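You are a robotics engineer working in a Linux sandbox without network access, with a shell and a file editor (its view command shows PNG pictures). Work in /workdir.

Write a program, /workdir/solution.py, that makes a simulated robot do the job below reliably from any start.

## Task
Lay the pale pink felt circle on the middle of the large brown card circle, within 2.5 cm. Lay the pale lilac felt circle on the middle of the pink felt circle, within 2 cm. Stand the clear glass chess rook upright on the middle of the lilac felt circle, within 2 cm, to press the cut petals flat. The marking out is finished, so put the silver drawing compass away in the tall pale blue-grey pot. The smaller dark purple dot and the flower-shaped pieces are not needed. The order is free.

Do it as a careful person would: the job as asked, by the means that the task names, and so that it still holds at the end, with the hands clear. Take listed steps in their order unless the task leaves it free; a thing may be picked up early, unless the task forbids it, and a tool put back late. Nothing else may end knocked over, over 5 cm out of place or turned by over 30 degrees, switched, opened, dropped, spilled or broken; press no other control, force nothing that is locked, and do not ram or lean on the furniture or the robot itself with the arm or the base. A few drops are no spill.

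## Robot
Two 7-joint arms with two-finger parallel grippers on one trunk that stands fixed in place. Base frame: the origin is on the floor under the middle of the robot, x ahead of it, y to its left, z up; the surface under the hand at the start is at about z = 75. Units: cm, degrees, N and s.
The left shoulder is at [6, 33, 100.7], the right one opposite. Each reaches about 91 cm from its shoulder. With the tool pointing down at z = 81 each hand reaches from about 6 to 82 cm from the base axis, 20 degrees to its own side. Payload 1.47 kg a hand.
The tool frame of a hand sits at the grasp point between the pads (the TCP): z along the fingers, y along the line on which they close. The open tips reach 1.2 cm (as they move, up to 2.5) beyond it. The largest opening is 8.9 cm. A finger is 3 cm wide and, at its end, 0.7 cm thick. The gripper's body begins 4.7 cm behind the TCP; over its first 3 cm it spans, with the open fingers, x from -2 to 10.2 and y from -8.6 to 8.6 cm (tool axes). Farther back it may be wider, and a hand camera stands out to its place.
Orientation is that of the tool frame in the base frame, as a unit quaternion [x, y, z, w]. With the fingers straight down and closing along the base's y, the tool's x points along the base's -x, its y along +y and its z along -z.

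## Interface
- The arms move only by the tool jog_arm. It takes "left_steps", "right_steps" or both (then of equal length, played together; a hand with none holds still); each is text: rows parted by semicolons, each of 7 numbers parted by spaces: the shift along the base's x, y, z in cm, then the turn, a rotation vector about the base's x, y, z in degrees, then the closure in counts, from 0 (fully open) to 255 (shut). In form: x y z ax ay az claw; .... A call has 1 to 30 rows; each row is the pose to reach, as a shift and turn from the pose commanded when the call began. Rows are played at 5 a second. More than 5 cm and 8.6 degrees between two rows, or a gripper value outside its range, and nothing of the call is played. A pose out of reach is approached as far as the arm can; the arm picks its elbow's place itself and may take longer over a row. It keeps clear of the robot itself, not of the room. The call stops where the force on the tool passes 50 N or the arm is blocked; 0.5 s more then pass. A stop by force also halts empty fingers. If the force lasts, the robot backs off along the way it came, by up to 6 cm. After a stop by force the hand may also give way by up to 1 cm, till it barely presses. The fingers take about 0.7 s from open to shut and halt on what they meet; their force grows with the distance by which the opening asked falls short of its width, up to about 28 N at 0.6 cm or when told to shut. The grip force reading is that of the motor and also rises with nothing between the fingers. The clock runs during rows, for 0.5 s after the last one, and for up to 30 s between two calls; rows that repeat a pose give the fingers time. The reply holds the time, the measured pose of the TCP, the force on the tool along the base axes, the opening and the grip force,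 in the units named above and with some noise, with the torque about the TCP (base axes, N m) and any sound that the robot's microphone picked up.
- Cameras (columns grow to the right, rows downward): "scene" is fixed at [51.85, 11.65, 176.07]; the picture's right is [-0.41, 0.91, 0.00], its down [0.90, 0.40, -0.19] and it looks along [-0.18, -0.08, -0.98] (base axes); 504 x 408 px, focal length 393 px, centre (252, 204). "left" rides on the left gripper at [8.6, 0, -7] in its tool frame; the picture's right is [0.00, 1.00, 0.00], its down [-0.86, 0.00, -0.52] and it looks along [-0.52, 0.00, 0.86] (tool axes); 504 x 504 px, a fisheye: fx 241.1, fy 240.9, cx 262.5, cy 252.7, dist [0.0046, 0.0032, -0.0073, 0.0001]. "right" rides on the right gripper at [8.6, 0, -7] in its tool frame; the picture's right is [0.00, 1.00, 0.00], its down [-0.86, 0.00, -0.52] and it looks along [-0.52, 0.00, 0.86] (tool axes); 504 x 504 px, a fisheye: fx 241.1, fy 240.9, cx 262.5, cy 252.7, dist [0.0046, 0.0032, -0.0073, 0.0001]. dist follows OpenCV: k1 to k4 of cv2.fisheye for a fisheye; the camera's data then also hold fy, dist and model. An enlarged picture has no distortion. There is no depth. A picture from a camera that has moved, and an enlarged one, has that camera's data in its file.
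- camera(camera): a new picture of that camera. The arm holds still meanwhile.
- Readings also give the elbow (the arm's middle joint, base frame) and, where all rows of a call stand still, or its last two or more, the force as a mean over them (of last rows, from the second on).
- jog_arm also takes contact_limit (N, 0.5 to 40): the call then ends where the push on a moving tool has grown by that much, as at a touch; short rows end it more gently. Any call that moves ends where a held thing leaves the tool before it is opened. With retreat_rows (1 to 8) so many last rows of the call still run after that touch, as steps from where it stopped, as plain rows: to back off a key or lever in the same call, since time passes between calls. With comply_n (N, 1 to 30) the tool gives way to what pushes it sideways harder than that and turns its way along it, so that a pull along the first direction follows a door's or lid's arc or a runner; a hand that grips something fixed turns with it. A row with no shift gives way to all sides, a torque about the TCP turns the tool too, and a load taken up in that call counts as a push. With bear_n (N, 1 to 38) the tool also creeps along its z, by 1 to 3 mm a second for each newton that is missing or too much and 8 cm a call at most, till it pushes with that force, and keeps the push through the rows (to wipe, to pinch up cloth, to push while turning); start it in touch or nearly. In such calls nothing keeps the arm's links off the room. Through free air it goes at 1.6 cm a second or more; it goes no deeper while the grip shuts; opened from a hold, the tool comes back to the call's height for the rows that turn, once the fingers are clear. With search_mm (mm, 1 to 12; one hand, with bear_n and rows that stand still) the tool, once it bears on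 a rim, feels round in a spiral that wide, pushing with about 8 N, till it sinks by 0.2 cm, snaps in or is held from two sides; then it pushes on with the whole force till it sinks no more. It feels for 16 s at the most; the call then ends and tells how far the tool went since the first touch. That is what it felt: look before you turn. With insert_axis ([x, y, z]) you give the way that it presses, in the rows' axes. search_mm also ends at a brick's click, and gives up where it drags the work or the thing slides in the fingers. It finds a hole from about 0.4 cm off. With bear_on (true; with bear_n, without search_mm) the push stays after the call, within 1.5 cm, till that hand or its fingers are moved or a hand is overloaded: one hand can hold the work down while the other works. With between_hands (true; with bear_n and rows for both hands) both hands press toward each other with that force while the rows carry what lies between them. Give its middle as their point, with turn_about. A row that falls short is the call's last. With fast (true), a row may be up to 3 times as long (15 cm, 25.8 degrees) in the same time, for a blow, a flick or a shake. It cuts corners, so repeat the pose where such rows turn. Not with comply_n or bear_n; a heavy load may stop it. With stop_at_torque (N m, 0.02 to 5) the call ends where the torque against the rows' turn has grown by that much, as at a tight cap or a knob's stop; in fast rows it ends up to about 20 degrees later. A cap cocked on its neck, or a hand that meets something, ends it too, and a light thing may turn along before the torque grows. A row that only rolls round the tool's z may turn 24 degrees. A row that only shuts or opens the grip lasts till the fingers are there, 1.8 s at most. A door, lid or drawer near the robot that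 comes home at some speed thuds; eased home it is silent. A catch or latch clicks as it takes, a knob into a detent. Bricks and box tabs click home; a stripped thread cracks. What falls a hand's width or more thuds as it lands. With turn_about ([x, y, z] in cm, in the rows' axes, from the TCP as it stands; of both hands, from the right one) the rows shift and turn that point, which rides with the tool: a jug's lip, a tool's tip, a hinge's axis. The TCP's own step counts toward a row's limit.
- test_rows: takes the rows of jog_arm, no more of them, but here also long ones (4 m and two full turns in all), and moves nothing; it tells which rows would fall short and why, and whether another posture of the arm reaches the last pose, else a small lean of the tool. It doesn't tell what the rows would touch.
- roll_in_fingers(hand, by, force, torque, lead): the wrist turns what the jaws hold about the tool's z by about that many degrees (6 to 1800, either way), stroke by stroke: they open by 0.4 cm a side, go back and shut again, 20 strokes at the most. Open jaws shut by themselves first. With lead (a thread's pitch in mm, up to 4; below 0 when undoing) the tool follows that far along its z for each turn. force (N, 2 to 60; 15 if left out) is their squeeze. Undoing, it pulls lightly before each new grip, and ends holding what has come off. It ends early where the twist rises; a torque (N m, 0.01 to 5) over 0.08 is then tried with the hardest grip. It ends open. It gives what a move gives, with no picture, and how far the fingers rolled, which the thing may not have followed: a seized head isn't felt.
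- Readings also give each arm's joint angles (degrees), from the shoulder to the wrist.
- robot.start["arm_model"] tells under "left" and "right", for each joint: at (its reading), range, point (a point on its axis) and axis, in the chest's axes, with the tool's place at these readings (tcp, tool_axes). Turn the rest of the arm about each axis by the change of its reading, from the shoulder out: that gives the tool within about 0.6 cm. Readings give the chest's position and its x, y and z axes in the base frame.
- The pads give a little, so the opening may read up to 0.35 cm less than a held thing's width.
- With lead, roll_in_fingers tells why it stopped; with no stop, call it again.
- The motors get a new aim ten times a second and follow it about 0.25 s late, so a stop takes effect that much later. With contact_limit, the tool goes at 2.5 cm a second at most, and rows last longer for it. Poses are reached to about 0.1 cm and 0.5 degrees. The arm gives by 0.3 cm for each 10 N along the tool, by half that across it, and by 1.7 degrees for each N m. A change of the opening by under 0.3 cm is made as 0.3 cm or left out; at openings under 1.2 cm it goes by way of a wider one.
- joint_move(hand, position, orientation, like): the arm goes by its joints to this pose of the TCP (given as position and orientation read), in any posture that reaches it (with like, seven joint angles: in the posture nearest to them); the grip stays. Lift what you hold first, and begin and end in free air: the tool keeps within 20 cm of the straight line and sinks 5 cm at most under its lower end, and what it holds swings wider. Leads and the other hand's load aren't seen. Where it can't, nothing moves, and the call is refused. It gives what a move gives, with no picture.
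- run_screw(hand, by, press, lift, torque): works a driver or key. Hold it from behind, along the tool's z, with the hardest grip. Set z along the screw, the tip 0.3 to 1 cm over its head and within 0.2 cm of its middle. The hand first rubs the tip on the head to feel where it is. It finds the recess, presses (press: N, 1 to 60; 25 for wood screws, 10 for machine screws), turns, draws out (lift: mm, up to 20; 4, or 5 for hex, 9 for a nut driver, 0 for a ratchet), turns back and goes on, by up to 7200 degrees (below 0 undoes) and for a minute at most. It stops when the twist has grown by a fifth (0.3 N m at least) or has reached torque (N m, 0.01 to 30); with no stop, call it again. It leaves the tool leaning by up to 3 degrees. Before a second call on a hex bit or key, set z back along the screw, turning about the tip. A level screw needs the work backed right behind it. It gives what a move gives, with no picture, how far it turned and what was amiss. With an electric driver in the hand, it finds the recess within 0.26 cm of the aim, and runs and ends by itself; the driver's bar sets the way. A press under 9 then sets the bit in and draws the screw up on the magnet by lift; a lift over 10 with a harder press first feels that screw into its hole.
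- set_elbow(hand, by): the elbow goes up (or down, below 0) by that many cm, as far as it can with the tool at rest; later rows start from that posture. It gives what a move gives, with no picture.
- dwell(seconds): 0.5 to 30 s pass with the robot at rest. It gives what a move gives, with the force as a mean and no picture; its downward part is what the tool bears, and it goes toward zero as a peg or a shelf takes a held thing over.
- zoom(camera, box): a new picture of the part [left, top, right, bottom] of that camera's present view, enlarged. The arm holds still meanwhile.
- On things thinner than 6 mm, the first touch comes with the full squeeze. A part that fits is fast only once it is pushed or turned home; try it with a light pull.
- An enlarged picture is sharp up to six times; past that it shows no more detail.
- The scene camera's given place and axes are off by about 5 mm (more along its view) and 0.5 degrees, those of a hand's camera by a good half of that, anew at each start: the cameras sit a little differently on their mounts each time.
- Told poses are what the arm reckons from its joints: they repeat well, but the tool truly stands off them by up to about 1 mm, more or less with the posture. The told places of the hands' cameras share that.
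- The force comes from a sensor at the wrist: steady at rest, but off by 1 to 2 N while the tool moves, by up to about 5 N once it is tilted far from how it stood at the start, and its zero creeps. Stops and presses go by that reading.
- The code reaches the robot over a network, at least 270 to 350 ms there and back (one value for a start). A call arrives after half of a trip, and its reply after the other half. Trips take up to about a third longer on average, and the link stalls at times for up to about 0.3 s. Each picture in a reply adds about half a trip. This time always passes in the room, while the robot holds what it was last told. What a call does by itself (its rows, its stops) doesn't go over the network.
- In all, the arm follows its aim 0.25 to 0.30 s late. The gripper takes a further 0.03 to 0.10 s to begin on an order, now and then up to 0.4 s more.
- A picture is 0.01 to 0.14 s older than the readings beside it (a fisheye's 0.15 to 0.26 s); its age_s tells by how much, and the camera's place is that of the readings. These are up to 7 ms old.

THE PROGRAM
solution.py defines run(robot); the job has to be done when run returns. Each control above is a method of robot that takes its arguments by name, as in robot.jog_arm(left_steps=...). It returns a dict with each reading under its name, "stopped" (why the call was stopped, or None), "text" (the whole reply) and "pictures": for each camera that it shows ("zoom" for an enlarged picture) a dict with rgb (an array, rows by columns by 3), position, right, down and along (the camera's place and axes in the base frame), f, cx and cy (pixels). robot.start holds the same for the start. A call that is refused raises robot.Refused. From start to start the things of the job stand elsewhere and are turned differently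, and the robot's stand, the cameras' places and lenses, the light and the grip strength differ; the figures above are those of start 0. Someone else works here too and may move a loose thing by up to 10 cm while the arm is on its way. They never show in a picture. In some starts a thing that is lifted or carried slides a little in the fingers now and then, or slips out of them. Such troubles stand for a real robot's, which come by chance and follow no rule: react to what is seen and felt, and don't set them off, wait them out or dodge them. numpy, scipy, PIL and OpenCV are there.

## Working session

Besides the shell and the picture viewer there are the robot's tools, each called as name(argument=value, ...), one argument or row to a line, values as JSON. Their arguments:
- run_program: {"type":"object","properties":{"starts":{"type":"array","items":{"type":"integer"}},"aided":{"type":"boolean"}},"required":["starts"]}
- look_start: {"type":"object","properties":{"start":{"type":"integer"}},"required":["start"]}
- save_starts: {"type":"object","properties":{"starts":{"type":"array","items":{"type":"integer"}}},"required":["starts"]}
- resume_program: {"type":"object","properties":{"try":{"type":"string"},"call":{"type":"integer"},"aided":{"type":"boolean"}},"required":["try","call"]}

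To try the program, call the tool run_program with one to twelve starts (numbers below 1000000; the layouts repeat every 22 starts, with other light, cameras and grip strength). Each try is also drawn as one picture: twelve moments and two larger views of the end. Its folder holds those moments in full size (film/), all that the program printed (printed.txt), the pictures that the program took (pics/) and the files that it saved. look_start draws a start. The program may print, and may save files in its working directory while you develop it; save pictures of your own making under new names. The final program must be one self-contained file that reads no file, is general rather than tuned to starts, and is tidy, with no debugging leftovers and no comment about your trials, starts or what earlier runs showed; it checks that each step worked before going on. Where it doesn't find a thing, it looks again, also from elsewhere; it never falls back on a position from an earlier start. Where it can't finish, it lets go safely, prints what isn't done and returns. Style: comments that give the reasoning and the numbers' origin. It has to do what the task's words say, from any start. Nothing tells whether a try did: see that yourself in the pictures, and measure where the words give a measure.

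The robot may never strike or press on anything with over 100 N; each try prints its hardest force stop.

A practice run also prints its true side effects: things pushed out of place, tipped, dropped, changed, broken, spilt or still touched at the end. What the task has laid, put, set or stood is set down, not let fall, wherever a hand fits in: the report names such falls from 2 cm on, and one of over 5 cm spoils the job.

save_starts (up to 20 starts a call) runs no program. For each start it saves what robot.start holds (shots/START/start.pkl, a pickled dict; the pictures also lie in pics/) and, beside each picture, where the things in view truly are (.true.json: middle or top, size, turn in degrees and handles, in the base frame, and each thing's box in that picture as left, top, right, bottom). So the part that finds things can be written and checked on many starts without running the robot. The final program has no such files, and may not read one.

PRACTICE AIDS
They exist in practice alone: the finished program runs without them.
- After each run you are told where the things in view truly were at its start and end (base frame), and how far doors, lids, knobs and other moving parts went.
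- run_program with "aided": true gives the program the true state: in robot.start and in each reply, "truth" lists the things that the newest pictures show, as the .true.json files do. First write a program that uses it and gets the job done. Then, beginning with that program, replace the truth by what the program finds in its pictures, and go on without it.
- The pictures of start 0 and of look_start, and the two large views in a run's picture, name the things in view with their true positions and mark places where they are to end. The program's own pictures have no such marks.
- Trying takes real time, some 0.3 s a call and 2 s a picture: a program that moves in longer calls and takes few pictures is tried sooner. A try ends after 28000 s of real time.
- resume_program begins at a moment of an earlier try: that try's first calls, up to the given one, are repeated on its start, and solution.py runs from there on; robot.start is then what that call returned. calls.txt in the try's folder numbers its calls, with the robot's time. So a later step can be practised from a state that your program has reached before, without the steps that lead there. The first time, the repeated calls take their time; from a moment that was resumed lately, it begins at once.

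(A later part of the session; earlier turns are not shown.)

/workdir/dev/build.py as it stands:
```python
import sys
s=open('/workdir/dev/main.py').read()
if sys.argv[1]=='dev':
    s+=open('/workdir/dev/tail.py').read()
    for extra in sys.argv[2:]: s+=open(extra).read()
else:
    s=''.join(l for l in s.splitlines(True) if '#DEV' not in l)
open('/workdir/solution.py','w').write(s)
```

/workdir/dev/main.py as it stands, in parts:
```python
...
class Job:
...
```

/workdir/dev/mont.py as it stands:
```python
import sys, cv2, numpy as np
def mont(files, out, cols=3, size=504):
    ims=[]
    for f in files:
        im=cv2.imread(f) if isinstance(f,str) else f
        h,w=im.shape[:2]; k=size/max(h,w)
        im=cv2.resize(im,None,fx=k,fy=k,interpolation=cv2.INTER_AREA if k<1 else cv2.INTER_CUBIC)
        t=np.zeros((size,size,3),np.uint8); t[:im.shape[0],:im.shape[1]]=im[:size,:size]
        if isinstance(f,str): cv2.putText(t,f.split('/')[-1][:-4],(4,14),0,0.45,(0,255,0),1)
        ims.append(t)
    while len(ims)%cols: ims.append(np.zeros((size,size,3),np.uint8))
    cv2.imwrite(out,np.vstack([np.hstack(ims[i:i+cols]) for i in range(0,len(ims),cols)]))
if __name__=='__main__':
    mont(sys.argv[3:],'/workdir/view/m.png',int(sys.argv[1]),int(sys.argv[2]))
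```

run_program(
  starts=[5006,5007,5008,5009,5010,5011,5012,5013],
)

```text
start 5006: the program ran to its end; ended at 327 s after 164 calls; force stops 0; side effects: none; picture: runs/035_start5006/film.png
truly, at the start (base frame, cm): pink felt circle middle [40.0, -17.5, 75.1], its own corners [[37.9, -15.4, 75.1], [37.9, -19.6, 75.1], [42.1, -19.6, 75.1], [42.1, -15.4, 75.1]], 100% lying open; large card circle middle [59.0, -16.0, 75.0], its own corners [[53.3, -10.3, 75.0], [53.3, -21.7, 75.0], [64.7, -21.7, 75.0], [64.7, -10.3, 75.0]], 100% lying open; lilac felt circle middle [40.0, -24.5, 75.1], its own corners [[37.9, -22.4, 75.1], [37.9, -26.6, 75.1], [42.1, -26.6, 75.1], [42.1, -22.4, 75.1]], 100% lying open; glass chess rook middle [49.3, 8.4, 77.8], turned -166.0 degrees; drawing compass middle [31.4, -13.1, 75.4], turned 105.0 degrees; pencil pot middle [69.0, 16.0, 79.7], turned -90.0 degrees; small white felt dot middle [46.5, -18.5, 75.1], its own corners [[45.1, -17.1, 75.1], [45.1, -19.9, 75.1], [47.9, -19.9, 75.1], [47.9, -17.1, 75.1]], 100% lying open; light felt leaf middle [46.5, -27.1, 75.1], its own corners [[45.2, -24.6, 75.1], [45.8, -28.4, 75.1], [47.8, -29.5, 75.1], [47.2, -25.6, 75.1]], 100% lying open; compass leg middle [34.5, -11.2, 75.3], turned to 48.1 degrees (shut 8.0, open 90.0); coral felt flower middle [38.8, -31.8, 75.1], its own corners [[37.1, -29.5, 75.1], [36.0, -32.7, 75.1], [41.6, -32.7, 75.1], [40.5, -29.5, 75.1]], 100% lying open; glue gun switch middle [40.0, -48.0, 87.6], slid to 0.0 (shut 0.0, open 1.2); dark felt leaf middle [51.2, -31.6, 75.1], its own corners [[48.5, -30.2, 75.1], [49.6, -32.3, 75.1], [53.5, -32.8, 75.1], [52.4, -30.7, 75.1]], 100% lying open; small purple felt dot middle [32.0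, -31.0, 75.1], its own corners [[30.6, -29.6, 75.1], [30.6, -32.4, 75.1], [33.4, -32.4, 75.1], [33.4, -29.6, 75.1]], 100% lying open; glue gun trigger middle [40.0, -46.2, 82.1], slid to -0.0 (shut 0.0, open 1.2); pink felt flower middle [33.0, -37.0, 75.1], its own corners [[31.3, -34.7, 75.1], [30.2, -37.9, 75.1], [35.8, -37.9, 75.1], [34.7, -34.7, 75.1]], 100% lying open; cordless glue gun middle [40.0, -45.9, 81.1], turned -90.0 degrees
truly, at the end (base frame, cm): pink felt circle middle [58.2, -16.3, 75.3], its own corners [[56.0, -14.4, 75.6], [56.3, -18.5, 75.3], [60.5, -18.2, 75.5], [60.2, -14.1, 75.4]], 100% lying open; large card circle middle [58.7, -16.2, 75.0], its own corners [[53.1, -10.3, 75.0], [52.8, -21.7, 75.0], [64.3, -22.0, 75.0], [64.6, -10.6, 75.0]], 100% lying open; lilac felt circle middle [57.9, -16.4, 75.5], its own corners [[55.8, -14.5, 75.9], [55.9, -18.5, 75.7], [60.1, -18.3, 75.7], [60.0, -14.2, 75.6]], 100% lying open; glass chess rook middle [58.1, -16.4, 77.9], turned -162.0 degrees; drawing compass middle [71.2, 17.7, 80.8], turned -75.0 degrees; pencil pot middle [69.0, 16.0, 79.7], turned -90.0 degrees; glue gun switch middle [40.0, -48.0, 87.6], slid to 0.0 (shut 0.0, open 1.2); glue stick middle [40.0, -54.6, 85.7], slid to 0.0 (shut 0.0, open 6.8); cordless glue gun middle [40.0, -45.9, 81.1], turned -90.0 degrees; pink felt flower middle [33.0, -37.0, 75.1], its own corners [[31.3, -34.7, 75.1], [30.2, -37.9, 75.1], [35.8, -37.9, 75.1], [34.7, -34.7, 75.1]], 100% lying open; pink felt sheet middle [42.2, 37.8, 75.4], its own corners [[30.8, 46.0, 75.1], [29.6, 32.8, 75.1], [49.0, 25.4, 75.5], [52.0, 52.1, 75.2]], 100% lying open; small purple felt dot middle [32.0, -31.0, 75.1], its own corners [[30.6, -29.6, 75.1], [30.6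, -32.4, 75.1], [33.4, -32.4, 75.1], [33.4, -29.6, 75.1]], 100% lying open; coral felt flower middle [38.8, -31.8, 75.1], its own corners [[37.1, -29.5, 75.1], [36.0, -32.7, 75.1], [41.6, -32.7, 75.1], [40.5, -29.5, 75.1]], 100% lying open; lilac felt sheet middle [41.4, 26.4, 75.4], its own corners [[31.8, 37.4, 75.3], [29.7, 15.8, 75.1], [50.6, 13.3, 75.4], [49.8, 39.8, 75.4]], 100% lying open; light felt leaf middle [46.5, -27.1, 75.1], its own corners [[45.2, -24.6, 75.1], [45.8, -28.4, 75.1], [47.8, -29.5, 75.1], [47.2, -25.6, 75.1]], 100% lying open; dark felt leaf middle [51.2, -31.6, 75.1], its own corners [[48.5, -30.2, 75.1], [49.6, -32.3, 75.1], [53.5, -32.8, 75.1], [52.4, -30.7, 75.1]], 100% lying open
truly, parts that move: compass leg turns from 8 (shut) to 90 (open) degrees: 48.1 at the start, 16.8 to 48.1 on the way, 16.8 at the end; glue gun switch slides from 0 (shut) to 12 (open) mm: 0 at the start, 0 to 0 on the way, 0 at the end; glue gun trigger slides from 0 (shut) to 12 (open) mm: -0 at the start, -0 to -0 on the way, -0 at the end; glue stick slides from 0 (shut) to 68 (open) mm: 0 at the start, 0 to 0 on the way, 0 at the end
Done: the stack is built, and the compass is in the pot.

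start 5007: the program ran to its end; ended at 325 s after 165 calls; force stops 0; side effects: none; picture: runs/035_start5007/film.png
truly, at the start (base frame, cm): pink felt circle middle [40.0, -17.5, 75.1], its own corners [[37.9, -15.4, 75.1], [37.9, -19.6, 75.1], [42.1, -19.6, 75.1], [42.1, -15.4, 75.1]], 100% lying open; large card circle middle [59.0, -16.0, 75.0], its own corners [[53.3, -10.3, 75.0], [53.3, -21.7, 75.0], [64.7, -21.7, 75.0], [64.7, -10.3, 75.0]], 100% lying open; lilac felt circle middle [40.0, -24.5, 75.1], its own corners [[37.9, -22.4, 75.1], [37.9, -26.6, 75.1], [42.1, -26.6, 75.1], [42.1, -22.4, 75.1]], 100% lying open; glass chess rook middle [35.0, 3.5, 77.8], turned 21.0 degrees; drawing compass middle [37.5, -7.7, 75.4], turned -54.0 degrees; pencil pot middle [69.0, 16.0, 79.7], turned -90.0 degrees; lilac felt sheet middle [41.4, 26.4, 75.4], its own corners [[31.8, 37.4, 75.3], [29.7, 15.8, 75.1], [50.6, 13.3, 75.4], [49.8, 39.8, 75.4]], 100% lying open; cutting mat middle [49.6, 20.6, 75.1], turned -90.0 degrees; short pencil middle [54.5, 24.5, 75.7], turned -78.0 degrees; medium card circle middle [55.5, 14.3, 75.3], its own corners [[53.3, 16.5, 75.3], [53.3, 12.2, 75.3], [57.7, 12.2, 75.3], [57.7, 16.5, 75.3]], 100% lying open; pink felt sheet middle [42.2, 37.8, 75.4], its own corners [[30.8, 46.0, 75.1], [29.6, 32.8, 75.1], [49.0, 25.4, 75.5], [52.0, 52.1, 75.2]], 100% lying open; small card circle middle [59.6, 8.9, 75.3], its own corners [[58.2, 10.3, 75.3], [58.2, 7.5, 75.3], [60.9, 7.5, 75.3], [60.9, 10.3, 75.3]], 100% lying open; purple felt offcut middle [60.8, 31.9, 75.4], its own corners [[57.3, 42.5, 75.4], [55.8, 21.7, 75.4], [67.6, 18.6, 75.7], [60.2, 45.0, 75.3]], 100% lying open; compass leg middle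 [35.3, -10.6, 75.3], turned to 48.1 degrees (shut 8.0, open 90.0); wooden stuffing stick middle [63.5, 5.2, 75.9], turned -108.0 degrees; small white felt dot middle [46.5, -18.5, 75.1], its own corners [[45.1, -17.1, 75.1], [45.1, -19.9, 75.1], [47.9, -19.9, 75.1], [47.9, -17.1, 75.1]], 100% lying open
truly, at the end (base frame, cm): pink felt circle middle [58.8, -16.8, 75.3], its own corners [[56.6, -14.9, 75.5], [56.9, -19.0, 75.5], [61.1, -18.7, 75.6], [60.8, -14.5, 75.3]], 100% lying open; large card circle middle [58.8, -16.1, 75.0], its own corners [[53.2, -10.3, 75.0], [53.0, -21.7, 75.0], [64.5, -21.9, 75.0], [64.6, -10.5, 75.0]], 100% lying open; lilac felt circle middle [58.8, -16.7, 75.5], its own corners [[56.7, -14.8, 75.8], [56.8, -18.8, 75.7], [61.0, -18.6, 75.8], [60.9, -14.5, 75.4]], 100% lying open; glass chess rook middle [59.1, -16.7, 77.9], turned 22.0 degrees; drawing compass middle [70.7, 16.7, 80.5], turned -59.0 degrees; pencil pot middle [69.0, 16.0, 79.7], turned -90.0 degrees; glue gun switch middle [40.0, -48.0, 87.6], slid to 0.0 (shut 0.0, open 1.2); glue stick middle [40.0, -54.6, 85.7], slid to 0.0 (shut 0.0, open 6.8); cordless glue gun middle [40.0, -45.9, 81.1], turned -90.0 degrees; pink felt flower middle [33.0, -37.0, 75.1], its own corners [[31.3, -34.7, 75.1], [30.2, -37.9, 75.1], [35.8, -37.9, 75.1], [34.7, -34.7, 75.1]], 100% lying open; small purple felt dot middle [32.0, -31.0, 75.1], its own corners [[30.6, -29.6, 75.1], [30.6, -32.4, 75.1], [33.4, -32.4, 75.1], [33.4, -29.6, 75.1]], 100% lying open; pink felt sheet middle [42.2, 37.8, 75.4], its own corners [[30.8, 46.0, 75.1], [29.6, 32.8, 75.1], [49.0, 25.4, 75.5], [52.0, 52.1, 75.2]], 100% lying open; coral felt flower middle [38.8, -31.8, 75.1], its own corners [[37.1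, -29.5, 75.1], [36.0, -32.7, 75.1], [41.6, -32.7, 75.1], [40.5, -29.5, 75.1]], 100% lying open; lilac felt sheet middle [41.4, 26.4, 75.4], its own corners [[31.8, 37.4, 75.3], [29.7, 15.8, 75.1], [50.6, 13.3, 75.4], [49.8, 39.8, 75.4]], 100% lying open; light felt leaf middle [46.5, -27.1, 75.1], its own corners [[45.2, -24.6, 75.1], [45.8, -28.4, 75.1], [47.8, -29.5, 75.1], [47.2, -25.6, 75.1]], 100% lying open; dark felt leaf middle [51.2, -31.6, 75.1], its own corners [[48.5, -30.2, 75.1], [49.6, -32.3, 75.1], [53.5, -32.8, 75.1], [52.4, -30.7, 75.1]], 100% lying open
truly, parts that move: compass leg turns from 8 (shut) to 90 (open) degrees: 48.1 at the start, 17.1 to 48.1 on the way, 17.1 at the end; doll leg turns from -12 (shut) to 85 (open) degrees: -0 at the start, -0 to -0 on the way, -0 at the end; doll ear turns from -60 (shut) to 60 (open) degrees: 0.1 at the start, 0.1 to 0.1 on the way, 0.1 at the end; glue gun switch slides from 0 (shut) to 12 (open) mm: 0 at the start, 0 to 0 on the way, 0 at the end; glue gun trigger slides from 0 (shut) to 12 (open) mm: -0 at the start, -0 to -0 on the way, -0 at the end; glue stick slides from 0 (shut) to 68 (open) mm: 0 at the start, 0 to 0 on the way, 0 at the end
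Done: the stack is built, and the compass is in the pot.

start 5008: the program ran to its end; ended at 387 s after 207 calls; force stops 0; side effects: none; picture: runs/035_start5008/film.png
truly, at the start (base frame, cm): pink felt circle middle [50.0, -7.5, 75.1], its own corners [[47.9, -5.4, 75.1], [47.9, -9.6, 75.1], [52.1, -9.6, 75.1], [52.1, -5.4, 75.1]], 100% lying open; large card circle middle [69.0, -6.0, 75.0], its own corners [[63.3, -0.3, 75.0], [63.3, -11.7, 75.0], [74.7, -11.7, 75.0], [74.7, -0.3, 75.0]], 100% lying open; lilac felt circle middle [50.0, -14.5, 75.1], its own corners [[47.9, -12.4, 75.1], [47.9, -16.6, 75.1], [52.1, -16.6, 75.1], [52.1, -12.4, 75.1]], 100% lying open; glass chess rook middle [61.2, 9.2, 77.8], turned 160.0 degrees; drawing compass middle [55.1, 0.0, 75.4], turned 26.0 degrees; pencil pot middle [73.7, 28.6, 79.9], turned 175.0 degrees; lilac felt sheet middle [51.4, 36.4, 75.4], its own corners [[41.8, 47.4, 75.3], [39.7, 25.8, 75.1], [60.6, 23.3, 75.4], [59.8, 49.8, 75.4]], 100% lying open; small purple felt dot middle [42.0, -21.0, 75.1], its own corners [[40.6, -19.6, 75.1], [40.6, -22.4, 75.1], [43.4, -22.4, 75.1], [43.4, -19.6, 75.1]], 100% lying open; cutting mat middle [59.6, 30.6, 75.1], turned -90.0 degrees; coral felt flower middle [48.8, -21.8, 75.1], its own corners [[47.1, -19.5, 75.1], [46.0, -22.7, 75.1], [51.6, -22.7, 75.1], [50.5, -19.5, 75.1]], 100% lying open; glue gun switch middle [50.0, -38.0, 87.6], slid to 0.0 (shut 0.0, open 1.2); small white felt dot middle [56.5, -8.5, 75.1], its own corners [[55.1, -7.1, 75.1], [55.1, -9.9, 75.1], [57.9, -9.9, 75.1], [57.9, -7.1, 75.1]], 100% lying open; medium card circle middle [65.5, 24.3, 75.3], its own corners [[63.3, 26.5, 75.3], [63.3, 22.2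, 75.3], [67.7, 22.2, 75.3], [67.7, 26.5, 75.3]], 100% lying open; compass leg middle [57.6, -2.7, 75.4], turned to 48.1 degrees (shut 8.0, open 90.0); pink felt flower middle [43.0, -27.0, 75.1], its own corners [[41.3, -24.7, 75.1], [40.2, -27.9, 75.1], [45.8, -27.9, 75.1], [44.7, -24.7, 75.1]], 100% lying open; light felt leaf middle [56.5, -17.1, 75.1], its own corners [[55.2, -14.6, 75.1], [55.8, -18.4, 75.1], [57.8, -19.5, 75.1], [57.2, -15.6, 75.1]], 100% lying open
truly, at the end (base frame, cm): pink felt circle middle [68.7, -6.9, 75.3], its own corners [[66.6, -4.8, 75.7], [66.5, -8.9, 75.2], [70.7, -8.9, 75.6], [70.8, -4.8, 75.3]], 100% lying open; large card circle middle [69.0, -6.2, 75.0], its own corners [[63.2, -0.5, 75.0], [63.2, -12.0, 75.0], [74.7, -12.0, 75.0], [74.7, -0.5, 75.0]], 100% lying open; lilac felt circle middle [68.4, -6.9, 75.5], its own corners [[66.3, -4.9, 76.0], [66.2, -8.9, 75.5], [70.4, -8.9, 75.7], [70.5, -4.8, 75.5]], 100% lying open; glass chess rook middle [68.6, -7.0, 77.9], turned 154.0 degrees; drawing compass middle [75.0, 28.6, 80.8], turned -65.0 degrees; pencil pot middle [73.7, 28.6, 79.9], turned 175.0 degrees; glue gun switch middle [50.0, -38.0, 87.6], slid to 0.0 (shut 0.0, open 1.2); glue stick middle [50.0, -44.6, 85.7], slid to 0.0 (shut 0.0, open 6.8); cordless glue gun middle [50.0, -35.9, 81.1], turned -90.0 degrees; pink felt flower middle [43.0, -27.0, 75.1], its own corners [[41.3, -24.7, 75.1], [40.2, -27.9, 75.1], [45.8, -27.9, 75.1], [44.7, -24.7, 75.1]], 100% lying open; lilac felt sheet middle [51.4, 36.4, 75.4], its own corners [[41.8, 47.4, 75.3], [39.7, 25.8, 75.1], [60.6, 23.3, 75.4], [59.8, 49.8, 75.4]], 100% lying open; pink felt sheet middle [52.2, 47.8, 75.4], its own corners [[40.8, 56.0,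 75.1], [39.6, 42.8, 75.1], [59.0, 35.4, 75.5], [62.0, 62.1, 75.2]], 100% lying open; small purple felt dot middle [42.0, -21.0, 75.1], its own corners [[40.6, -19.6, 75.1], [40.6, -22.4, 75.1], [43.4, -22.4, 75.1], [43.4, -19.6, 75.1]], 100% lying open; coral felt flower middle [48.8, -21.8, 75.1], its own corners [[47.1, -19.5, 75.1], [46.0, -22.7, 75.1], [51.6, -22.7, 75.1], [50.5, -19.5, 75.1]], 100% lying open; cutting mat middle [59.6, 30.6, 75.1], turned -90.0 degrees
truly, parts that move: glue gun switch slides from 0 (shut) to 12 (open) mm: 0 at the start, 0 to 0 on the way, 0 at the end; compass leg turns from 8 (shut) to 90 (open) degrees: 48.1 at the start, 9.8 to 48.1 on the way, 9.8 at the end; glue gun trigger slides from 0 (shut) to 12 (open) mm: -0 at the start, -0 to -0 on the way, -0 at the end; glue stick slides from 0 (shut) to 68 (open) mm: 0 at the start, 0 to 0 on the way, 0 at the end; work light switch turns from -14 (shut) to 14 (open) degrees: 14 at the start, 14 to 14 on the way, 14 at the end
Done: the stack is built, and the compass is in the pot.

start 5009: the program ran to its end; ended at 305 s after 159 calls; force stops 0; side effects: none; picture: runs/035_start5009/film.png
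truly, at the start (base frame, cm): pink felt circle middle [40.0, -17.5, 75.1], its own corners [[37.9, -15.4, 75.1], [37.9, -19.6, 75.1], [42.1, -19.6, 75.1], [42.1, -15.4, 75.1]], 100% lying open; large card circle middle [59.0, -16.0, 75.0], its own corners [[53.3, -10.3, 75.0], [53.3, -21.7, 75.0], [64.7, -21.7, 75.0], [64.7, -10.3, 75.0]], 100% lying open; lilac felt circle middle [40.0, -24.5, 75.1], its own corners [[37.9, -22.4, 75.1], [37.9, -26.6, 75.1], [42.1, -26.6, 75.1], [42.1, -22.4, 75.1]], 100% lying open; glass chess rook middle [44.1, 4.6, 77.8], turned -12.0 degrees; drawing compass middle [41.8, -8.3, 75.4], turned 13.0 degrees; pencil pot middle [69.0, 16.0, 79.7], turned -90.0 degrees; small white felt dot middle [46.5, -18.5, 75.1], its own corners [[45.1, -17.1, 75.1], [45.1, -19.9, 75.1], [47.9, -19.9, 75.1], [47.9, -17.1, 75.1]], 100% lying open; compass leg middle [43.6, -11.5, 75.4], turned to 48.1 degrees (shut 8.0, open 90.0); light felt leaf middle [46.5, -27.1, 75.1], its own corners [[45.2, -24.6, 75.1], [45.8, -28.4, 75.1], [47.8, -29.5, 75.1], [47.2, -25.6, 75.1]], 100% lying open; coral felt flower middle [38.8, -31.8, 75.1], its own corners [[37.1, -29.5, 75.1], [36.0, -32.7, 75.1], [41.6, -32.7, 75.1], [40.5, -29.5, 75.1]], 100% lying open; glue gun switch middle [40.0, -48.0, 87.6], slid to 0.0 (shut 0.0, open 1.2); dark felt leaf middle [51.2, -31.6, 75.1], its own corners [[48.5, -30.2, 75.1], [49.6, -32.3, 75.1], [53.5, -32.8, 75.1], [52.4, -30.7, 75.1]], 100% lying open; small purple felt dot middle [32.0, -31.0, 75.1], its own corners [[30.6, -29.6, 75.1], [30.6, -32.4, 75.1], [33.4, -32.4, 75.1], [33.4, -29.6, 75.1]], 100% lying open; glue gun trigger middle [40.0, -46.2, 82.1], slid to -0.0 (shut 0.0, open 1.2); pink felt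 flower middle [33.0, -37.0, 75.1], its own corners [[31.3, -34.7, 75.1], [30.2, -37.9, 75.1], [35.8, -37.9, 75.1], [34.7, -34.7, 75.1]], 100% lying open; cordless glue gun middle [40.0, -45.9, 81.1], turned -90.0 degrees
truly, at the end (base frame, cm): pink felt circle middle [58.6, -16.5, 75.3], its own corners [[56.4, -14.6, 75.4], [56.6, -18.7, 75.5], [60.9, -18.4, 75.5], [60.6, -14.3, 75.2]], 100% lying open; large card circle middle [58.8, -16.1, 75.0], its own corners [[53.1, -10.4, 75.0], [53.1, -21.8, 75.0], [64.5, -21.8, 75.0], [64.5, -10.4, 75.0]], 100% lying open; lilac felt circle middle [58.7, -16.5, 75.5], its own corners [[56.6, -14.5, 75.7], [56.5, -18.5, 75.7], [60.8, -18.5, 75.9], [60.8, -14.5, 75.4]], 100% lying open; glass chess rook middle [58.9, -16.3, 77.9], turned -11.0 degrees; drawing compass middle [70.7, 17.6, 80.6], turned -47.0 degrees; pencil pot middle [69.0, 16.0, 79.7], turned -90.0 degrees; glue gun switch middle [40.0, -48.0, 87.6], slid to 0.0 (shut 0.0, open 1.2); glue stick middle [40.0, -54.6, 85.7], slid to 0.0 (shut 0.0, open 6.8); cordless glue gun middle [40.0, -45.9, 81.1], turned -90.0 degrees; pink felt flower middle [33.0, -37.0, 75.1], its own corners [[31.3, -34.7, 75.1], [30.2, -37.9, 75.1], [35.8, -37.9, 75.1], [34.7, -34.7, 75.1]], 100% lying open; small purple felt dot middle [32.0, -31.0, 75.1], its own corners [[30.6, -29.6, 75.1], [30.6, -32.4, 75.1], [33.4, -32.4, 75.1], [33.4, -29.6, 75.1]], 100% lying open; pink felt sheet middle [42.2, 37.8, 75.4], its own corners [[30.8, 46.0, 75.1], [29.6, 32.8, 75.1], [49.0, 25.4, 75.5], [52.0, 52.1, 75.2]], 100% lying open; coral felt flower middle [38.8, -31.8, 75.1], its own corners [[37.1, -29.5, 75.1], [36.0, -32.7, 75.1], [41.6, -32.7, 75.1], [40.5, -29.5, 75.1]],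 100% lying open; lilac felt sheet middle [41.4, 26.4, 75.4], its own corners [[31.8, 37.4, 75.3], [29.7, 15.8, 75.1], [50.6, 13.3, 75.4], [49.8, 39.8, 75.4]], 100% lying open; light felt leaf middle [46.5, -27.1, 75.1], its own corners [[45.2, -24.6, 75.1], [45.8, -28.4, 75.1], [47.8, -29.5, 75.1], [47.2, -25.6, 75.1]], 100% lying open; dark felt leaf middle [51.2, -31.6, 75.1], its own corners [[48.5, -30.2, 75.1], [49.6, -32.3, 75.1], [53.5, -32.8, 75.1], [52.4, -30.7, 75.1]], 100% lying open
truly, parts that move: compass leg turns from 8 (shut) to 90 (open) degrees: 48.1 at the start, 16.6 to 48.1 on the way, 16.6 at the end; glue gun switch slides from 0 (shut) to 12 (open) mm: 0 at the start, 0 to 0 on the way, 0 at the end; glue gun trigger slides from 0 (shut) to 12 (open) mm: -0 at the start, -0 to -0 on the way, -0 at the end; glue stick slides from 0 (shut) to 68 (open) mm: 0 at the start, 0 to 0 on the way, 0 at the end
Done: the stack is built, and the compass is in the pot.

start 5010: the program ran to its end; ended at 349 s after 182 calls; force stops 0; side effects: none; picture: runs/035_start5010/film.png
truly, at the start (base frame, cm): pink felt circle middle [35.0, -7.5, 75.1], its own corners [[32.9, -5.4, 75.1], [32.9, -9.6, 75.1], [37.1, -9.6, 75.1], [37.1, -5.4, 75.1]], 100% lying open; large card circle middle [54.0, -6.0, 75.0], its own corners [[48.3, -0.3, 75.0], [48.3, -11.7, 75.0], [59.7, -11.7, 75.0], [59.7, -0.3, 75.0]], 100% lying open; lilac felt circle middle [35.0, -14.5, 75.1], its own corners [[32.9, -12.4, 75.1], [32.9, -16.6, 75.1], [37.1, -16.6, 75.1], [37.1, -12.4, 75.1]], 100% lying open; glass chess rook middle [35.7, 15.2, 77.8], turned -43.0 degrees; drawing compass middle [38.6, 3.1, 75.4], turned -170.0 degrees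; pencil pot middle [64.0, 26.0, 79.7], turned -90.0 degrees; small white felt dot middle [41.5, -8.5, 75.1], its own corners [[40.1, -7.1, 75.1], [40.1, -9.9, 75.1], [42.9, -9.9, 75.1], [42.9, -7.1, 75.1]], 100% lying open; light felt leaf middle [41.5, -17.1, 75.1], its own corners [[40.2, -14.6, 75.1], [40.8, -18.4, 75.1], [42.8, -19.5, 75.1], [42.2, -15.6, 75.1]], 100% lying open; compass leg middle [36.9, 6.3, 75.5], turned to 48.1 degrees (shut 8.0, open 90.0); coral felt flower middle [33.8, -21.8, 75.1], its own corners [[32.1, -19.5, 75.1], [31.0, -22.7, 75.1], [36.6, -22.7, 75.1], [35.5, -19.5, 75.1]], 100% lying open; dark felt leaf middle [46.2, -21.6, 75.1], its own corners [[43.5, -20.2, 75.1], [44.6, -22.3, 75.1], [48.5, -22.8, 75.1], [47.4, -20.7, 75.1]], 100% lying open; glue gun switch middle [35.0, -38.0, 87.6], slid to 0.0 (shut 0.0, open 1.2); lilac felt sheet middle [36.4, 36.4, 75.4], its own corners [[26.8, 47.4, 75.3], [24.7, 25.8, 75.1], [45.6, 23.3, 75.4], [44.8, 49.8, 75.4]], 100% lying open; cutting mat middle [44.6, 30.6, 75.1], turned -90.0 degrees; small purple felt dot middle [27.0, -21.0, 75.1], its own corners [[25.6, -19.6, 75.1], [25.6, -22.4, 75.1], [28.4, -22.4, 75.1], [28.4, -19.6, 75.1]], 100% lying open; short pencil middle [49.5, 34.5, 75.7], turned -78.0 degrees
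truly, at the end (base frame, cm): pink felt circle middle [53.8, -6.2, 75.3], its own corners [[51.5, -4.4, 75.5], [51.9, -8.5, 75.3], [56.1, -8.1, 75.5], [55.7, -3.9, 75.2]], 100% lying open; large card circle middle [53.9, -6.1, 75.0], its own corners [[48.2, -0.4, 75.0], [48.3, -11.8, 75.0], [59.7, -11.8, 75.0], [59.6, -0.3, 75.0]], 100% lying open; lilac felt circle middle [53.8, -6.2, 75.5], its own corners [[51.7, -4.2, 75.7], [51.7, -8.3, 75.6], [55.9, -8.2, 75.8], [55.9, -4.1, 75.4]], 100% lying open; glass chess rook middle [54.1, -5.9, 77.9], turned -44.0 degrees; drawing compass middle [65.5, 27.0, 80.5], turned -52.0 degrees; pencil pot middle [64.0, 26.0, 79.7], turned -90.0 degrees; glue gun switch middle [35.0, -38.0, 87.6], slid to 0.0 (shut 0.0, open 1.2); glue stick middle [35.0, -44.6, 85.7], slid to 0.0 (shut 0.0, open 6.8); cordless glue gun middle [35.0, -35.9, 81.1], turned -90.0 degrees; work light switch middle [35.6, -66.4, 98.4], turned to 14.0 degrees (shut -14.0, open 14.0); lilac felt sheet middle [36.4, 36.4, 75.4], its own corners [[26.8, 47.4, 75.3], [24.7, 25.8, 75.1], [45.6, 23.3, 75.4], [44.8, 49.8, 75.4]], 100% lying open; pink felt sheet middle [37.2, 47.8, 75.4], its own corners [[25.8, 56.0, 75.1], [24.6, 42.8, 75.1], [44.0, 35.4, 75.5], [47.0, 62.1, 75.2]], 100% lying open; pink felt flower middle [28.0, -27.0, 75.1], its own corners [[26.3, -24.7, 75.1], [25.2, -27.9, 75.1], [30.8, -27.9, 75.1], [29.7, -24.7, 75.1]], 100% lying open; cutting mat middle [44.6, 30.6, 75.1], turned -90.0 degrees; short pencil middle [49.5, 34.5, 75.7], turned -78.0 degrees; chalk pencil middle [48.0, -48.0, 75.4], turned -76.0 degrees
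truly, parts that move: compass leg turns from 8 (shut) to 90 (open) degrees: 48.1 at the start, 16.5 to 48.1 on the way, 16.5 at the end; glue gun switch slides from 0 (shut) to 12 (open) mm: 0 at the start, 0 to 0 on the way, 0 at the end; glue stick slides from 0 (shut) to 68 (open) mm: 0 at the start, 0 to 0 on the way, 0 at the end; glue gun trigger slides from 0 (shut) to 12 (open) mm: -0 at the start, -0 to -0 on the way, -0 at the end; work light switch turns from -14 (shut) to 14 (open) degrees: 14 at the start, 14 to 14 on the way, 14 at the end
Done: the stack is built, and the compass is in the pot.

start 5011: the program ran to its end; ended at 382 s after 215 calls; force stops 0; side effects: none; picture: runs/035_start5011/film.png
truly, at the start (base frame, cm): pink felt circle middle [30.0, -7.5, 75.1], its own corners [[27.9, -5.4, 75.1], [27.9, -9.6, 75.1], [32.1, -9.6, 75.1], [32.1, -5.4, 75.1]], 100% lying open; large card circle middle [49.0, -6.0, 75.0], its own corners [[43.3, -0.3, 75.0], [43.3, -11.7, 75.0], [54.7, -11.7, 75.0], [54.7, -0.3, 75.0]], 100% lying open; lilac felt circle middle [30.0, -14.5, 75.1], its own corners [[27.9, -12.4, 75.1], [27.9, -16.6, 75.1], [32.1, -16.6, 75.1], [32.1, -12.4, 75.1]], 100% lying open; glass chess rook middle [27.2, 19.6, 77.8], turned 70.0 degrees; drawing compass middle [48.3, 4.1, 75.4], turned -4.0 degrees; pencil pot middle [59.0, 26.0, 79.7], turned -90.0 degrees; small white felt dot middle [36.5, -8.5, 75.1], its own corners [[35.1, -7.1, 75.1], [35.1, -9.9, 75.1], [37.9, -9.9, 75.1], [37.9, -7.1, 75.1]], 100% lying open; compass leg middle [49.1, 0.5, 75.3], turned to 48.1 degrees (shut 8.0, open 90.0); light felt leaf middle [36.5, -17.1, 75.1], its own corners [[35.2, -14.5, 75.1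], [35.8, -18.4, 75.1], [37.8, -19.5, 75.1], [37.2, -15.6, 75.1]], 100% lying open; dark felt leaf middle [41.2, -21.6, 75.1], its own corners [[38.5, -20.2, 75.1], [39.6, -22.3, 75.1], [43.5, -22.8, 75.1], [42.4, -20.7, 75.1]], 100% lying open; coral felt flower middle [28.8, -21.8, 75.1], its own corners [[27.1, -19.5, 75.1], [26.0, -22.7, 75.1], [31.6, -22.7, 75.1], [30.5, -19.5, 75.1]], 100% lying open; small purple felt dot middle [22.0, -21.0, 75.1], its own corners [[20.6, -19.6, 75.1], [20.6, -22.4, 75.1], [23.4, -22.4, 75.1], [23.4, -19.6, 75.1]], 100% lying open; wooden stuffing stick middle [53.5, 15.3, 75.9], turned -108.0 degrees; glue gun switch middle [30.0, -38.0, 87.6], slid to 0.0 (shut 0.0, open 1.2); button middle [64.3, -1.3, 75.9], turned -30.0 degrees; small card circle middle [49.6, 18.9, 75.3], its own corners [[48.2, 20.3, 75.3], [48.2, 17.5, 75.3], [50.9, 17.5, 75.3], [51.0, 20.3, 75.3]], 100% lying open
truly, at the end (base frame, cm): pink felt circle middle [48.5, -5.9, 75.3], its own corners [[46.3, -3.9, 75.4], [46.5, -8.1, 75.2], [50.7, -7.9, 75.6], [50.6, -3.7, 75.3]], 100% lying open; large card circle middle [48.5, -5.5, 75.0], its own corners [[42.8, 0.2, 75.0], [42.8, -11.2, 75.0], [54.3, -11.2, 75.0], [54.2, 0.3, 75.0]], 100% lying open; lilac felt circle middle [48.5, -5.9, 75.5], its own corners [[46.4, -3.8, 75.6], [46.4, -7.9, 75.6], [50.6, -7.9, 75.8], [50.6, -3.8, 75.5]], 100% lying open; glass chess rook middle [48.5, -5.8, 77.8], turned 69.0 degrees; drawing compass middle [60.6, 27.0, 80.6], turned -54.0 degrees; pencil pot middle [59.0, 26.0, 79.7], turned -90.0 degrees; glue gun switch middle [30.0, -38.0, 87.6], slid to 0.0 (shut 0.0, open 1.2); glue stick middle [30.0, -44.6, 85.7], slid to 0.0 (shut 0.0, open 6.8);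 cordless glue gun middle [30.0, -35.9, 81.1], turned -90.0 degrees; work light switch middle [30.6, -66.4, 98.4], turned to 14.0 degrees (shut -14.0, open 14.0); lilac felt sheet middle [31.4, 36.4, 75.4], its own corners [[21.8, 47.4, 75.3], [19.7, 25.8, 75.1], [40.6, 23.3, 75.4], [39.8, 49.8, 75.4]], 100% lying open; pink felt sheet middle [32.2, 47.8, 75.4], its own corners [[20.8, 56.0, 75.1], [19.6, 42.8, 75.1], [39.0, 35.4, 75.5], [42.0, 62.1, 75.2]], 100% lying open; cutting mat middle [39.6, 30.6, 75.1], turned -90.0 degrees; short pencil middle [44.5, 34.5, 75.7], turned -78.0 degrees; chalk pencil middle [43.0, -48.0, 75.4], turned -76.0 degrees; marking pencil middle [47.0, -47.0, 75.4], turned -70.0 degrees
truly, parts that move: compass leg turns from 8 (shut) to 90 (open) degrees: 48.1 at the start, 18.3 to 48.1 on the way, 18.3 at the end; glue gun switch slides from 0 (shut) to 12 (open) mm: 0 at the start, 0 to 0 on the way, 0 at the end; glue stick slides from 0 (shut) to 68 (open) mm: 0 at the start, 0 to 0 on the way, 0 at the end; glue gun trigger slides from 0 (shut) to 12 (open) mm: -0 at the start, -0 to -0 on the way, -0 at the end; needle bar slides from 0 (shut) to 28 (open) mm: 0 at the start, 0 to 0 on the way, 0 at the end; work light switch turns from -14 (shut) to 14 (open) degrees: 14 at the start, 14 to 14 on the way, 14 at the end
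Trouble: the fingers stand 0.00 cm apart: no proper hold on the pink
Done: the stack is built, and the compass is in the pot.

start 5012: the program ran to its end; ended at 345 s after 174 calls; force stops 0; side effects: none; picture: runs/035_start5012/film.png
truly, at the start (base frame, cm): pink felt circle middle [45.0, -7.5, 75.1], its own corners [[42.9, -5.4, 75.1], [42.9, -9.6, 75.1], [47.1, -9.6, 75.1], [47.1, -5.4, 75.1]], 100% lying open; large card circle middle [64.0, -6.0, 75.0], its own corners [[58.3, -0.3, 75.0], [58.3, -11.7, 75.0], [69.7, -11.7, 75.0], [69.7, -0.3, 75.0]], 100% lying open; lilac felt circle middle [45.0, -14.5, 75.1], its own corners [[42.9, -12.4, 75.1], [42.9, -16.6, 75.1], [47.1, -16.6, 75.1], [47.1, -12.4, 75.1]], 100% lying open; glass chess rook middle [51.0, 17.2, 77.8], turned -20.0 degrees; drawing compass middle [49.5, -0.4, 75.4], turned -155.0 degrees; pencil pot middle [74.0, 26.0, 79.7], turned -90.0 degrees; glue gun switch middle [45.0, -38.0, 87.6], slid to 0.0 (shut 0.0, open 1.2); lilac felt sheet middle [46.4, 36.4, 75.4], its own corners [[36.8, 47.4, 75.3], [34.7, 25.8, 75.1], [55.6, 23.3, 75.4], [54.8, 49.8, 75.4]], 100% lying open; small purple felt dot middle [37.0, -21.0, 75.1], its own corners [[35.6, -19.6, 75.1], [35.6, -22.4, 75.1], [38.4, -22.4, 75.1], [38.4, -19.6, 75.1]], 100% lying open; cutting mat middle [54.6, 30.6, 75.1], turned -90.0 degrees; coral felt flower middle [43.8, -21.8, 75.1], its own corners [[42.1, -19.5, 75.1], [41.0, -22.7, 75.1], [46.6, -22.7, 75.1], [45.5, -19.5, 75.1]], 100% lying open; glue gun trigger middle [45.0, -36.2, 82.1], slid to -0.0 (shut 0.0, open 1.2); small white felt dot middle [51.5, -8.5, 75.1], its own corners [[50.1, -7.1, 75.1], [50.1, -9.9, 75.1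], [52.9, -9.9, 75.1], [52.9, -7.1, 75.1]], 100% lying open; light felt leaf middle [51.5, -17.1, 75.1], its own corners [[50.2, -14.6, 75.1], [50.8, -18.4, 75.1], [52.8, -19.5, 75.1], [52.2, -15.6, 75.1]], 100% lying open; pink felt flower middle [38.0, -27.0, 75.1], its own corners [[36.3, -24.7, 75.1], [35.2, -27.9, 75.1], [40.8, -27.9, 75.1], [39.7, -24.7, 75.1]], 100% lying open; medium card circle middle [60.5, 24.3, 75.3], its own corners [[58.3, 26.5, 75.3], [58.3, 22.2, 75.3], [62.7, 22.2, 75.3], [62.7, 26.5, 75.3]], 100% lying open
truly, at the end (base frame, cm): pink felt circle middle [63.7, -6.5, 75.3], its own corners [[61.6, -4.5, 75.6], [61.6, -8.6, 75.3], [65.9, -8.5, 75.2], [65.8, -4.3, 75.3]], 100% lying open; large card circle middle [63.9, -6.2, 75.0], its own corners [[58.2, -0.4, 75.0], [58.2, -11.9, 75.0], [69.7, -11.9, 75.0], [69.7, -0.4, 75.0]], 100% lying open; lilac felt circle middle [63.9, -6.9, 75.5], its own corners [[61.8, -4.9, 75.7], [61.7, -8.9, 75.7], [66.0, -8.9, 75.8], [66.0, -4.8, 75.4]], 100% lying open; glass chess rook middle [64.0, -6.7, 77.8], turned -21.0 degrees; drawing compass middle [75.5, 27.1, 80.5], turned -47.0 degrees; pencil pot middle [74.0, 26.0, 79.7], turned -90.0 degrees; glue gun switch middle [45.0, -38.0, 87.6], slid to 0.0 (shut 0.0, open 1.2); glue stick middle [45.0, -44.6, 85.7], slid to 0.0 (shut 0.0, open 6.8); cordless glue gun middle [45.0, -35.9, 81.1], turned -90.0 degrees; pink felt flower middle [38.0, -27.0, 75.1], its own corners [[36.3, -24.7, 75.1], [35.2, -27.9, 75.1], [40.8, -27.9, 75.1], [39.7, -24.7, 75.1]], 100% lying open; lilac felt sheet middle [46.4, 36.4, 75.4], its own corners [[36.8, 47.4, 75.3], [34.7, 25.8, 75.1], [55.6, 23.3, 75.4], [54.8, 49.8, 75.4]], 100% lying open; pink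 felt sheet middle [47.2, 47.8, 75.4], its own corners [[35.8, 56.0, 75.1], [34.6, 42.8, 75.1], [54.0, 35.4, 75.5], [57.0, 62.1, 75.2]], 100% lying open; small purple felt dot middle [37.0, -21.0, 75.1], its own corners [[35.6, -19.6, 75.1], [35.6, -22.4, 75.1], [38.4, -22.4, 75.1], [38.4, -19.6, 75.1]], 100% lying open; coral felt flower middle [43.8, -21.8, 75.1], its own corners [[42.1, -19.5, 75.1], [41.0, -22.7, 75.1], [46.6, -22.7, 75.1], [45.5, -19.5, 75.1]], 100% lying open; cutting mat middle [54.6, 30.6, 75.1], turned -90.0 degrees; chalk pencil middle [58.0, -48.0, 75.4], turned -76.0 degrees
truly, parts that move: glue gun switch slides from 0 (shut) to 12 (open) mm: 0 at the start, 0 to 0 on the way, 0 at the end; glue gun trigger slides from 0 (shut) to 12 (open) mm: -0 at the start, -0 to -0 on the way, -0 at the end; compass leg turns from 8 (shut) to 90 (open) degrees: 48.1 at the start, 17.9 to 48.1 on the way, 17.9 at the end; glue stick slides from 0 (shut) to 68 (open) mm: 0 at the start, 0 to 0 on the way, 0 at the end; work light switch turns from -14 (shut) to 14 (open) degrees: 14 at the start, 14 to 14 on the way, 14 at the end
Done: the stack is built, and the compass is in the pot.

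start 5013: the program ran to its end; ended at 525 s after 294 calls; force stops 0; side effects: none; picture: runs/035_start5013/film.png
truly, at the start (base frame, cm): pink felt circle middle [35.0, -7.5, 75.1], its own corners [[32.9, -5.4, 75.1], [32.9, -9.6, 75.1], [37.1, -9.6, 75.1], [37.1, -5.4, 75.1]], 100% lying open; large card circle middle [54.0, -6.0, 75.0], its own corners [[48.3, -0.3, 75.0], [48.3, -11.7, 75.0], [59.7, -11.7, 75.0], [59.7, -0.3, 75.0]], 100% lying open; lilac felt circle middle [35.0, -14.5, 75.1], its own corners [[32.9, -12.4, 75.1], [32.9, -16.6, 75.1], [37.1, -16.6, 75.1], [37.1, -12.4, 75.1]], 100% lying open; glass chess rook middle [34.9, 19.1, 77.8], turned 159.0 degrees; drawing compass middle [35.1, -2.0, 75.4], turned -9.0 degrees; pencil pot middle [64.0, 26.0, 79.7], turned -90.0 degrees; cutting mat middle [44.6, 30.6, 75.1], turned -90.0 degrees; glue gun switch middle [35.0, -38.0, 87.6], slid to 0.0 (shut 0.0, open 1.2); compass leg middle [35.6, -5.6, 75.4], turned to 48.1 degrees (shut 8.0, open 90.0); small white felt dot middle [41.5, -8.5, 75.1], its own corners [[40.1, -7.1, 75.1], [40.1, -9.9, 75.1], [42.9, -9.9, 75.1], [42.9, -7.1, 75.1]], 100% lying open; light felt leaf middle [41.5, -17.1, 75.1], its own corners [[40.2, -14.6, 75.1], [40.8, -18.4, 75.1], [42.8, -19.5, 75.1], [42.2, -15.6, 75.1]], 100% lying open; medium card circle middle [50.5, 24.3, 75.3], its own corners [[48.3, 26.5, 75.3], [48.3, 22.2, 75.3], [52.7, 22.2, 75.3], [52.7, 26.5, 75.3]], 100% lying open; lilac felt sheet middle [36.4, 36.4, 75.4], its own corners [[26.8, 47.4, 75.3], [24.7, 25.8, 75.1], [45.6, 23.3, 75.4], [44.8, 49.8, 75.4]], 100% lying open; coral felt flower middle [33.8, -21.8, 75.1], its own corners [[32.1, -19.5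, 75.1], [31.0, -22.7, 75.1], [36.6, -22.7, 75.1], [35.5, -19.5, 75.1]], 100% lying open; short pencil middle [49.5, 34.5, 75.7], turned -78.0 degrees; dark felt leaf middle [46.2, -21.6, 75.1], its own corners [[43.5, -20.2, 75.1], [44.6, -22.3, 75.1], [48.5, -22.8, 75.1], [47.4, -20.7, 75.1]], 100% lying open
truly, at the end (base frame, cm): pink felt circle middle [53.5, -6.1, 75.3], its own corners [[50.6, -5.6, 75.4], [52.9, -8.9, 75.4], [56.4, -6.6, 75.3], [54.1, -3.2, 75.5]], 100% lying open; large card circle middle [53.8, -6.1, 75.0], its own corners [[48.1, -0.3, 75.0], [48.1, -11.8, 75.0], [59.5, -11.8, 75.0], [59.6, -0.4, 75.0]], 100% lying open; lilac felt circle middle [53.4, -6.1, 75.5], its own corners [[51.3, -4.2, 75.9], [51.3, -8.2, 75.5], [55.5, -8.1, 75.9], [55.5, -4.0, 75.4]], 100% lying open; glass chess rook middle [53.7, -6.1, 77.9], turned 160.0 degrees; drawing compass middle [66.2, 26.7, 80.5], turned -72.0 degrees; pencil pot middle [64.0, 26.0, 79.7], turned -90.0 degrees; glue gun switch middle [35.0, -38.0, 87.6], slid to 0.0 (shut 0.0, open 1.2); glue stick middle [35.0, -44.6, 85.7], slid to 0.0 (shut 0.0, open 6.8); cordless glue gun middle [35.0, -35.9, 81.1], turned -90.0 degrees; work light switch middle [35.6, -66.4, 98.4], turned to 14.0 degrees (shut -14.0, open 14.0); lilac felt sheet middle [36.4, 36.4, 75.4], its own corners [[26.8, 47.4, 75.3], [24.7, 25.8, 75.1], [45.6, 23.3, 75.4], [44.8, 49.8, 75.4]], 100% lying open; pink felt sheet middle [37.2, 47.8, 75.4], its own corners [[25.8, 56.0, 75.1], [24.6, 42.8, 75.1], [44.0, 35.4, 75.5], [47.0, 62.1, 75.2]], 100% lying open; pink felt flower middle [28.0, -27.0, 75.1], its own corners [[26.3, -24.7, 75.1], [25.2, -27.9, 75.1], [30.8, -27.9, 75.1], [29.7, -24.7, 75.1]], 100%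 lying open; cutting mat middle [44.6, 30.6, 75.1], turned -90.0 degrees; chalk pencil middle [48.0, -48.0, 75.4], turned -76.0 degrees; short pencil middle [49.5, 34.5, 75.7], turned -78.0 degrees
truly, parts that move: glue gun switch slides from 0 (shut) to 12 (open) mm: 0 at the start, 0 to 0 on the way, 0 at the end; compass leg turns from 8 (shut) to 90 (open) degrees: 48.1 at the start, 17.1 to 48.1 on the way, 17.2 at the end; glue gun trigger slides from 0 (shut) to 12 (open) mm: -0 at the start, -0 to -0 on the way, -0 at the end; glue stick slides from 0 (shut) to 68 (open) mm: 0 at the start, 0 to 0 on the way, 0 at the end; work light switch turns from -14 (shut) to 14 (open) degrees: 14 at the start, 14 to 14 on the way, 14 at the end
Trouble: the fingers stand 0.00 cm apart: no proper hold on the compass
Trouble: the fingers stand 0.00 cm apart: no proper hold on the compass
Trouble: the fingers stand 0.00 cm apart: no proper hold on the compass
Trouble: the fingers stand 0.00 cm apart: no proper hold on the compass
Done: the stack is built, and the compass is in the pot.
```

View /workdir/runs/035_start5013/film.png

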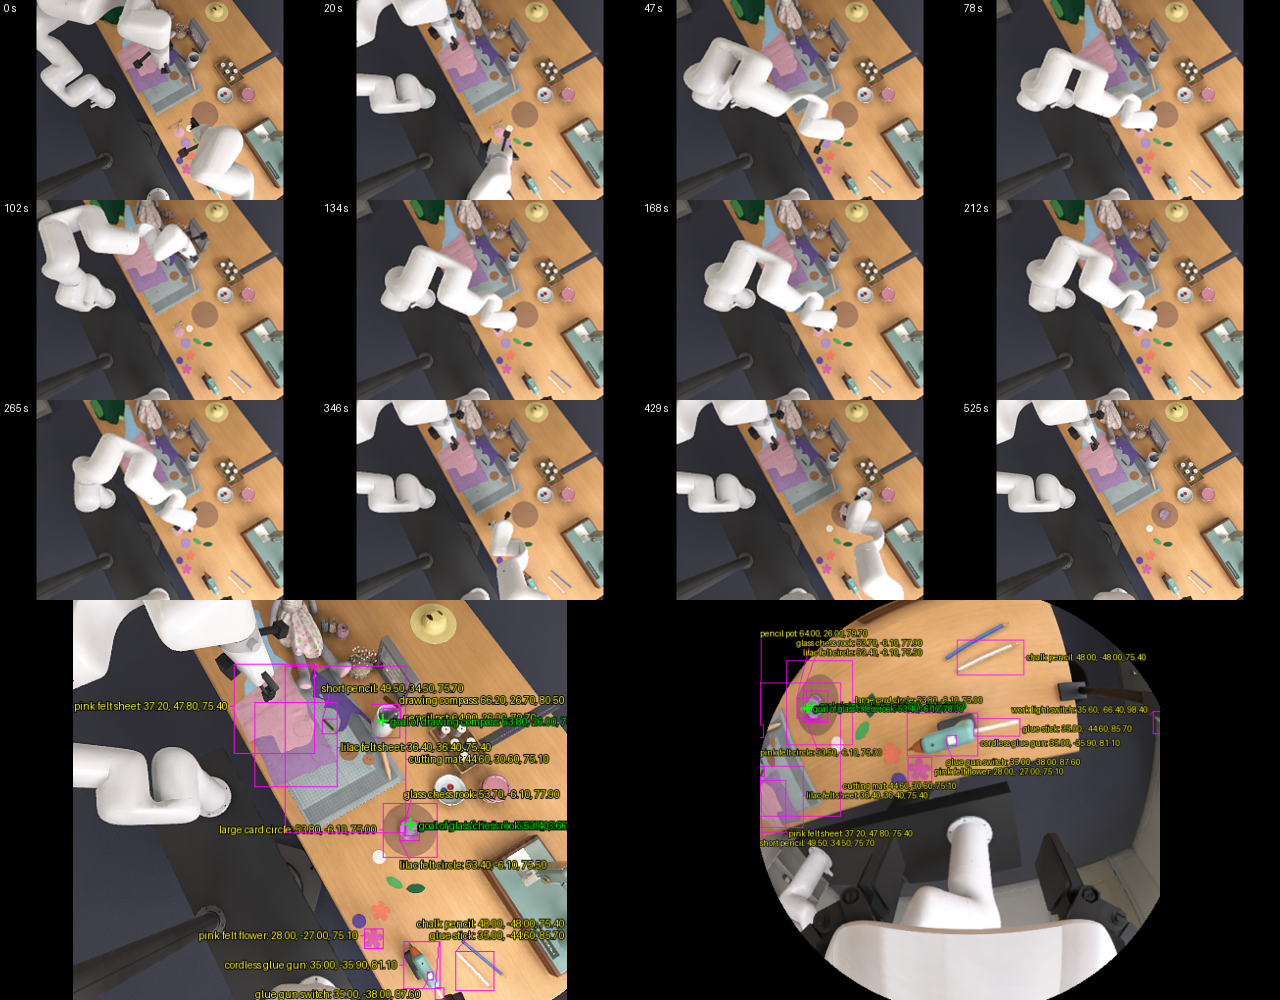

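```bash
cd /workdir && sed -n 24,100p runs/035_start5013/calls.txt | awk '{printf "%s:%s%s ", $1,$2,substr($4,1,1)}'; echo; ls runs/035_start5013/pics | grep zoom.png | tr '\n' ' '
```

```text
24:57.6j 25:57.9c 26:58.5c 27:59.0z 28:62.0j 29:62.4c 30:62.9z 31:66.3j 32:69.3j 33:69.7c 34:70.2z 35:73.0j 36:73.3c 37:73.9z 38:78.1j 39:81.3j 40:82.4j 41:84.3j 42:85.8j 43:86.9j 44:89.3j 45:90.7j 46:91.8j 47:94.7j 48:96.2j 49:97.5j 50:99.5j 51:102.4j 52:102.7c 53:103.2c 54:103.8z 55:106.7j 56:107.1c 57:107.6z 58:110.9j 59:113.9j 60:114.2c 61:114.7z 62:117.5j 63:117.9c 64:118.4z 65:122.6j 66:125.9j 67:127.0j 68:128.8j 69:130.1j 70:131.5j 71:133.6j 72:135.2j 73:136.3j 74:139.7j 75:141.1j 76:142.6j 77:144.8j 78:147.8j 79:148.2c 80:148.7c 81:149.2z 82:151.9j 83:152.3c 84:152.8z 85:156.1j 86:159.0j 87:159.4c 88:159.9z 89:162.7j 90:163.0c 91:163.6z 92:167.9j 93:171.1j 94:172.1j 95:174.2j 96:175.7j 97:176.7j 98:178.6j 99:180.2j 100:181.3j 
036_zoom.png 039_zoom.png 045_zoom.png 048_zoom.png 070_zoom.png 073_zoom.png 078_zoom.png 082_zoom.png 103_zoom.png 106_zoom.png 111_zoom.png 114_zoom.png 134_zoom.png 137_zoom.png 142_zoom.png 145_zoom.png 165_zoom.png 168_zoom.png 173_zoom.png 176_zoom.png 196_zoom.png 200_zoom.png 211_zoom.png 287_zoom.png 290_zoom.png 293_zoom.png 297_zoom.png 300_zoom.png 304_zoom.png 308_zoom.png 311_zoom.png 315_zoom.png 318_zoom.png 337_zoom.png 
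```

```bash
cd /workdir/dev && P=../runs/035_start5013/pics; python3 mont.py 5 256 $P/048_zoom.png $P/082_zoom.png $P/114_zoom.png $P/145_zoom.png $P/176_zoom.png; cat > x7.py <<'E'

Job.stack_step = lambda s: None
E
cd .. && python3 dev/build.py dev /workdir/dev/x7.py
```

```text
(no output)
```

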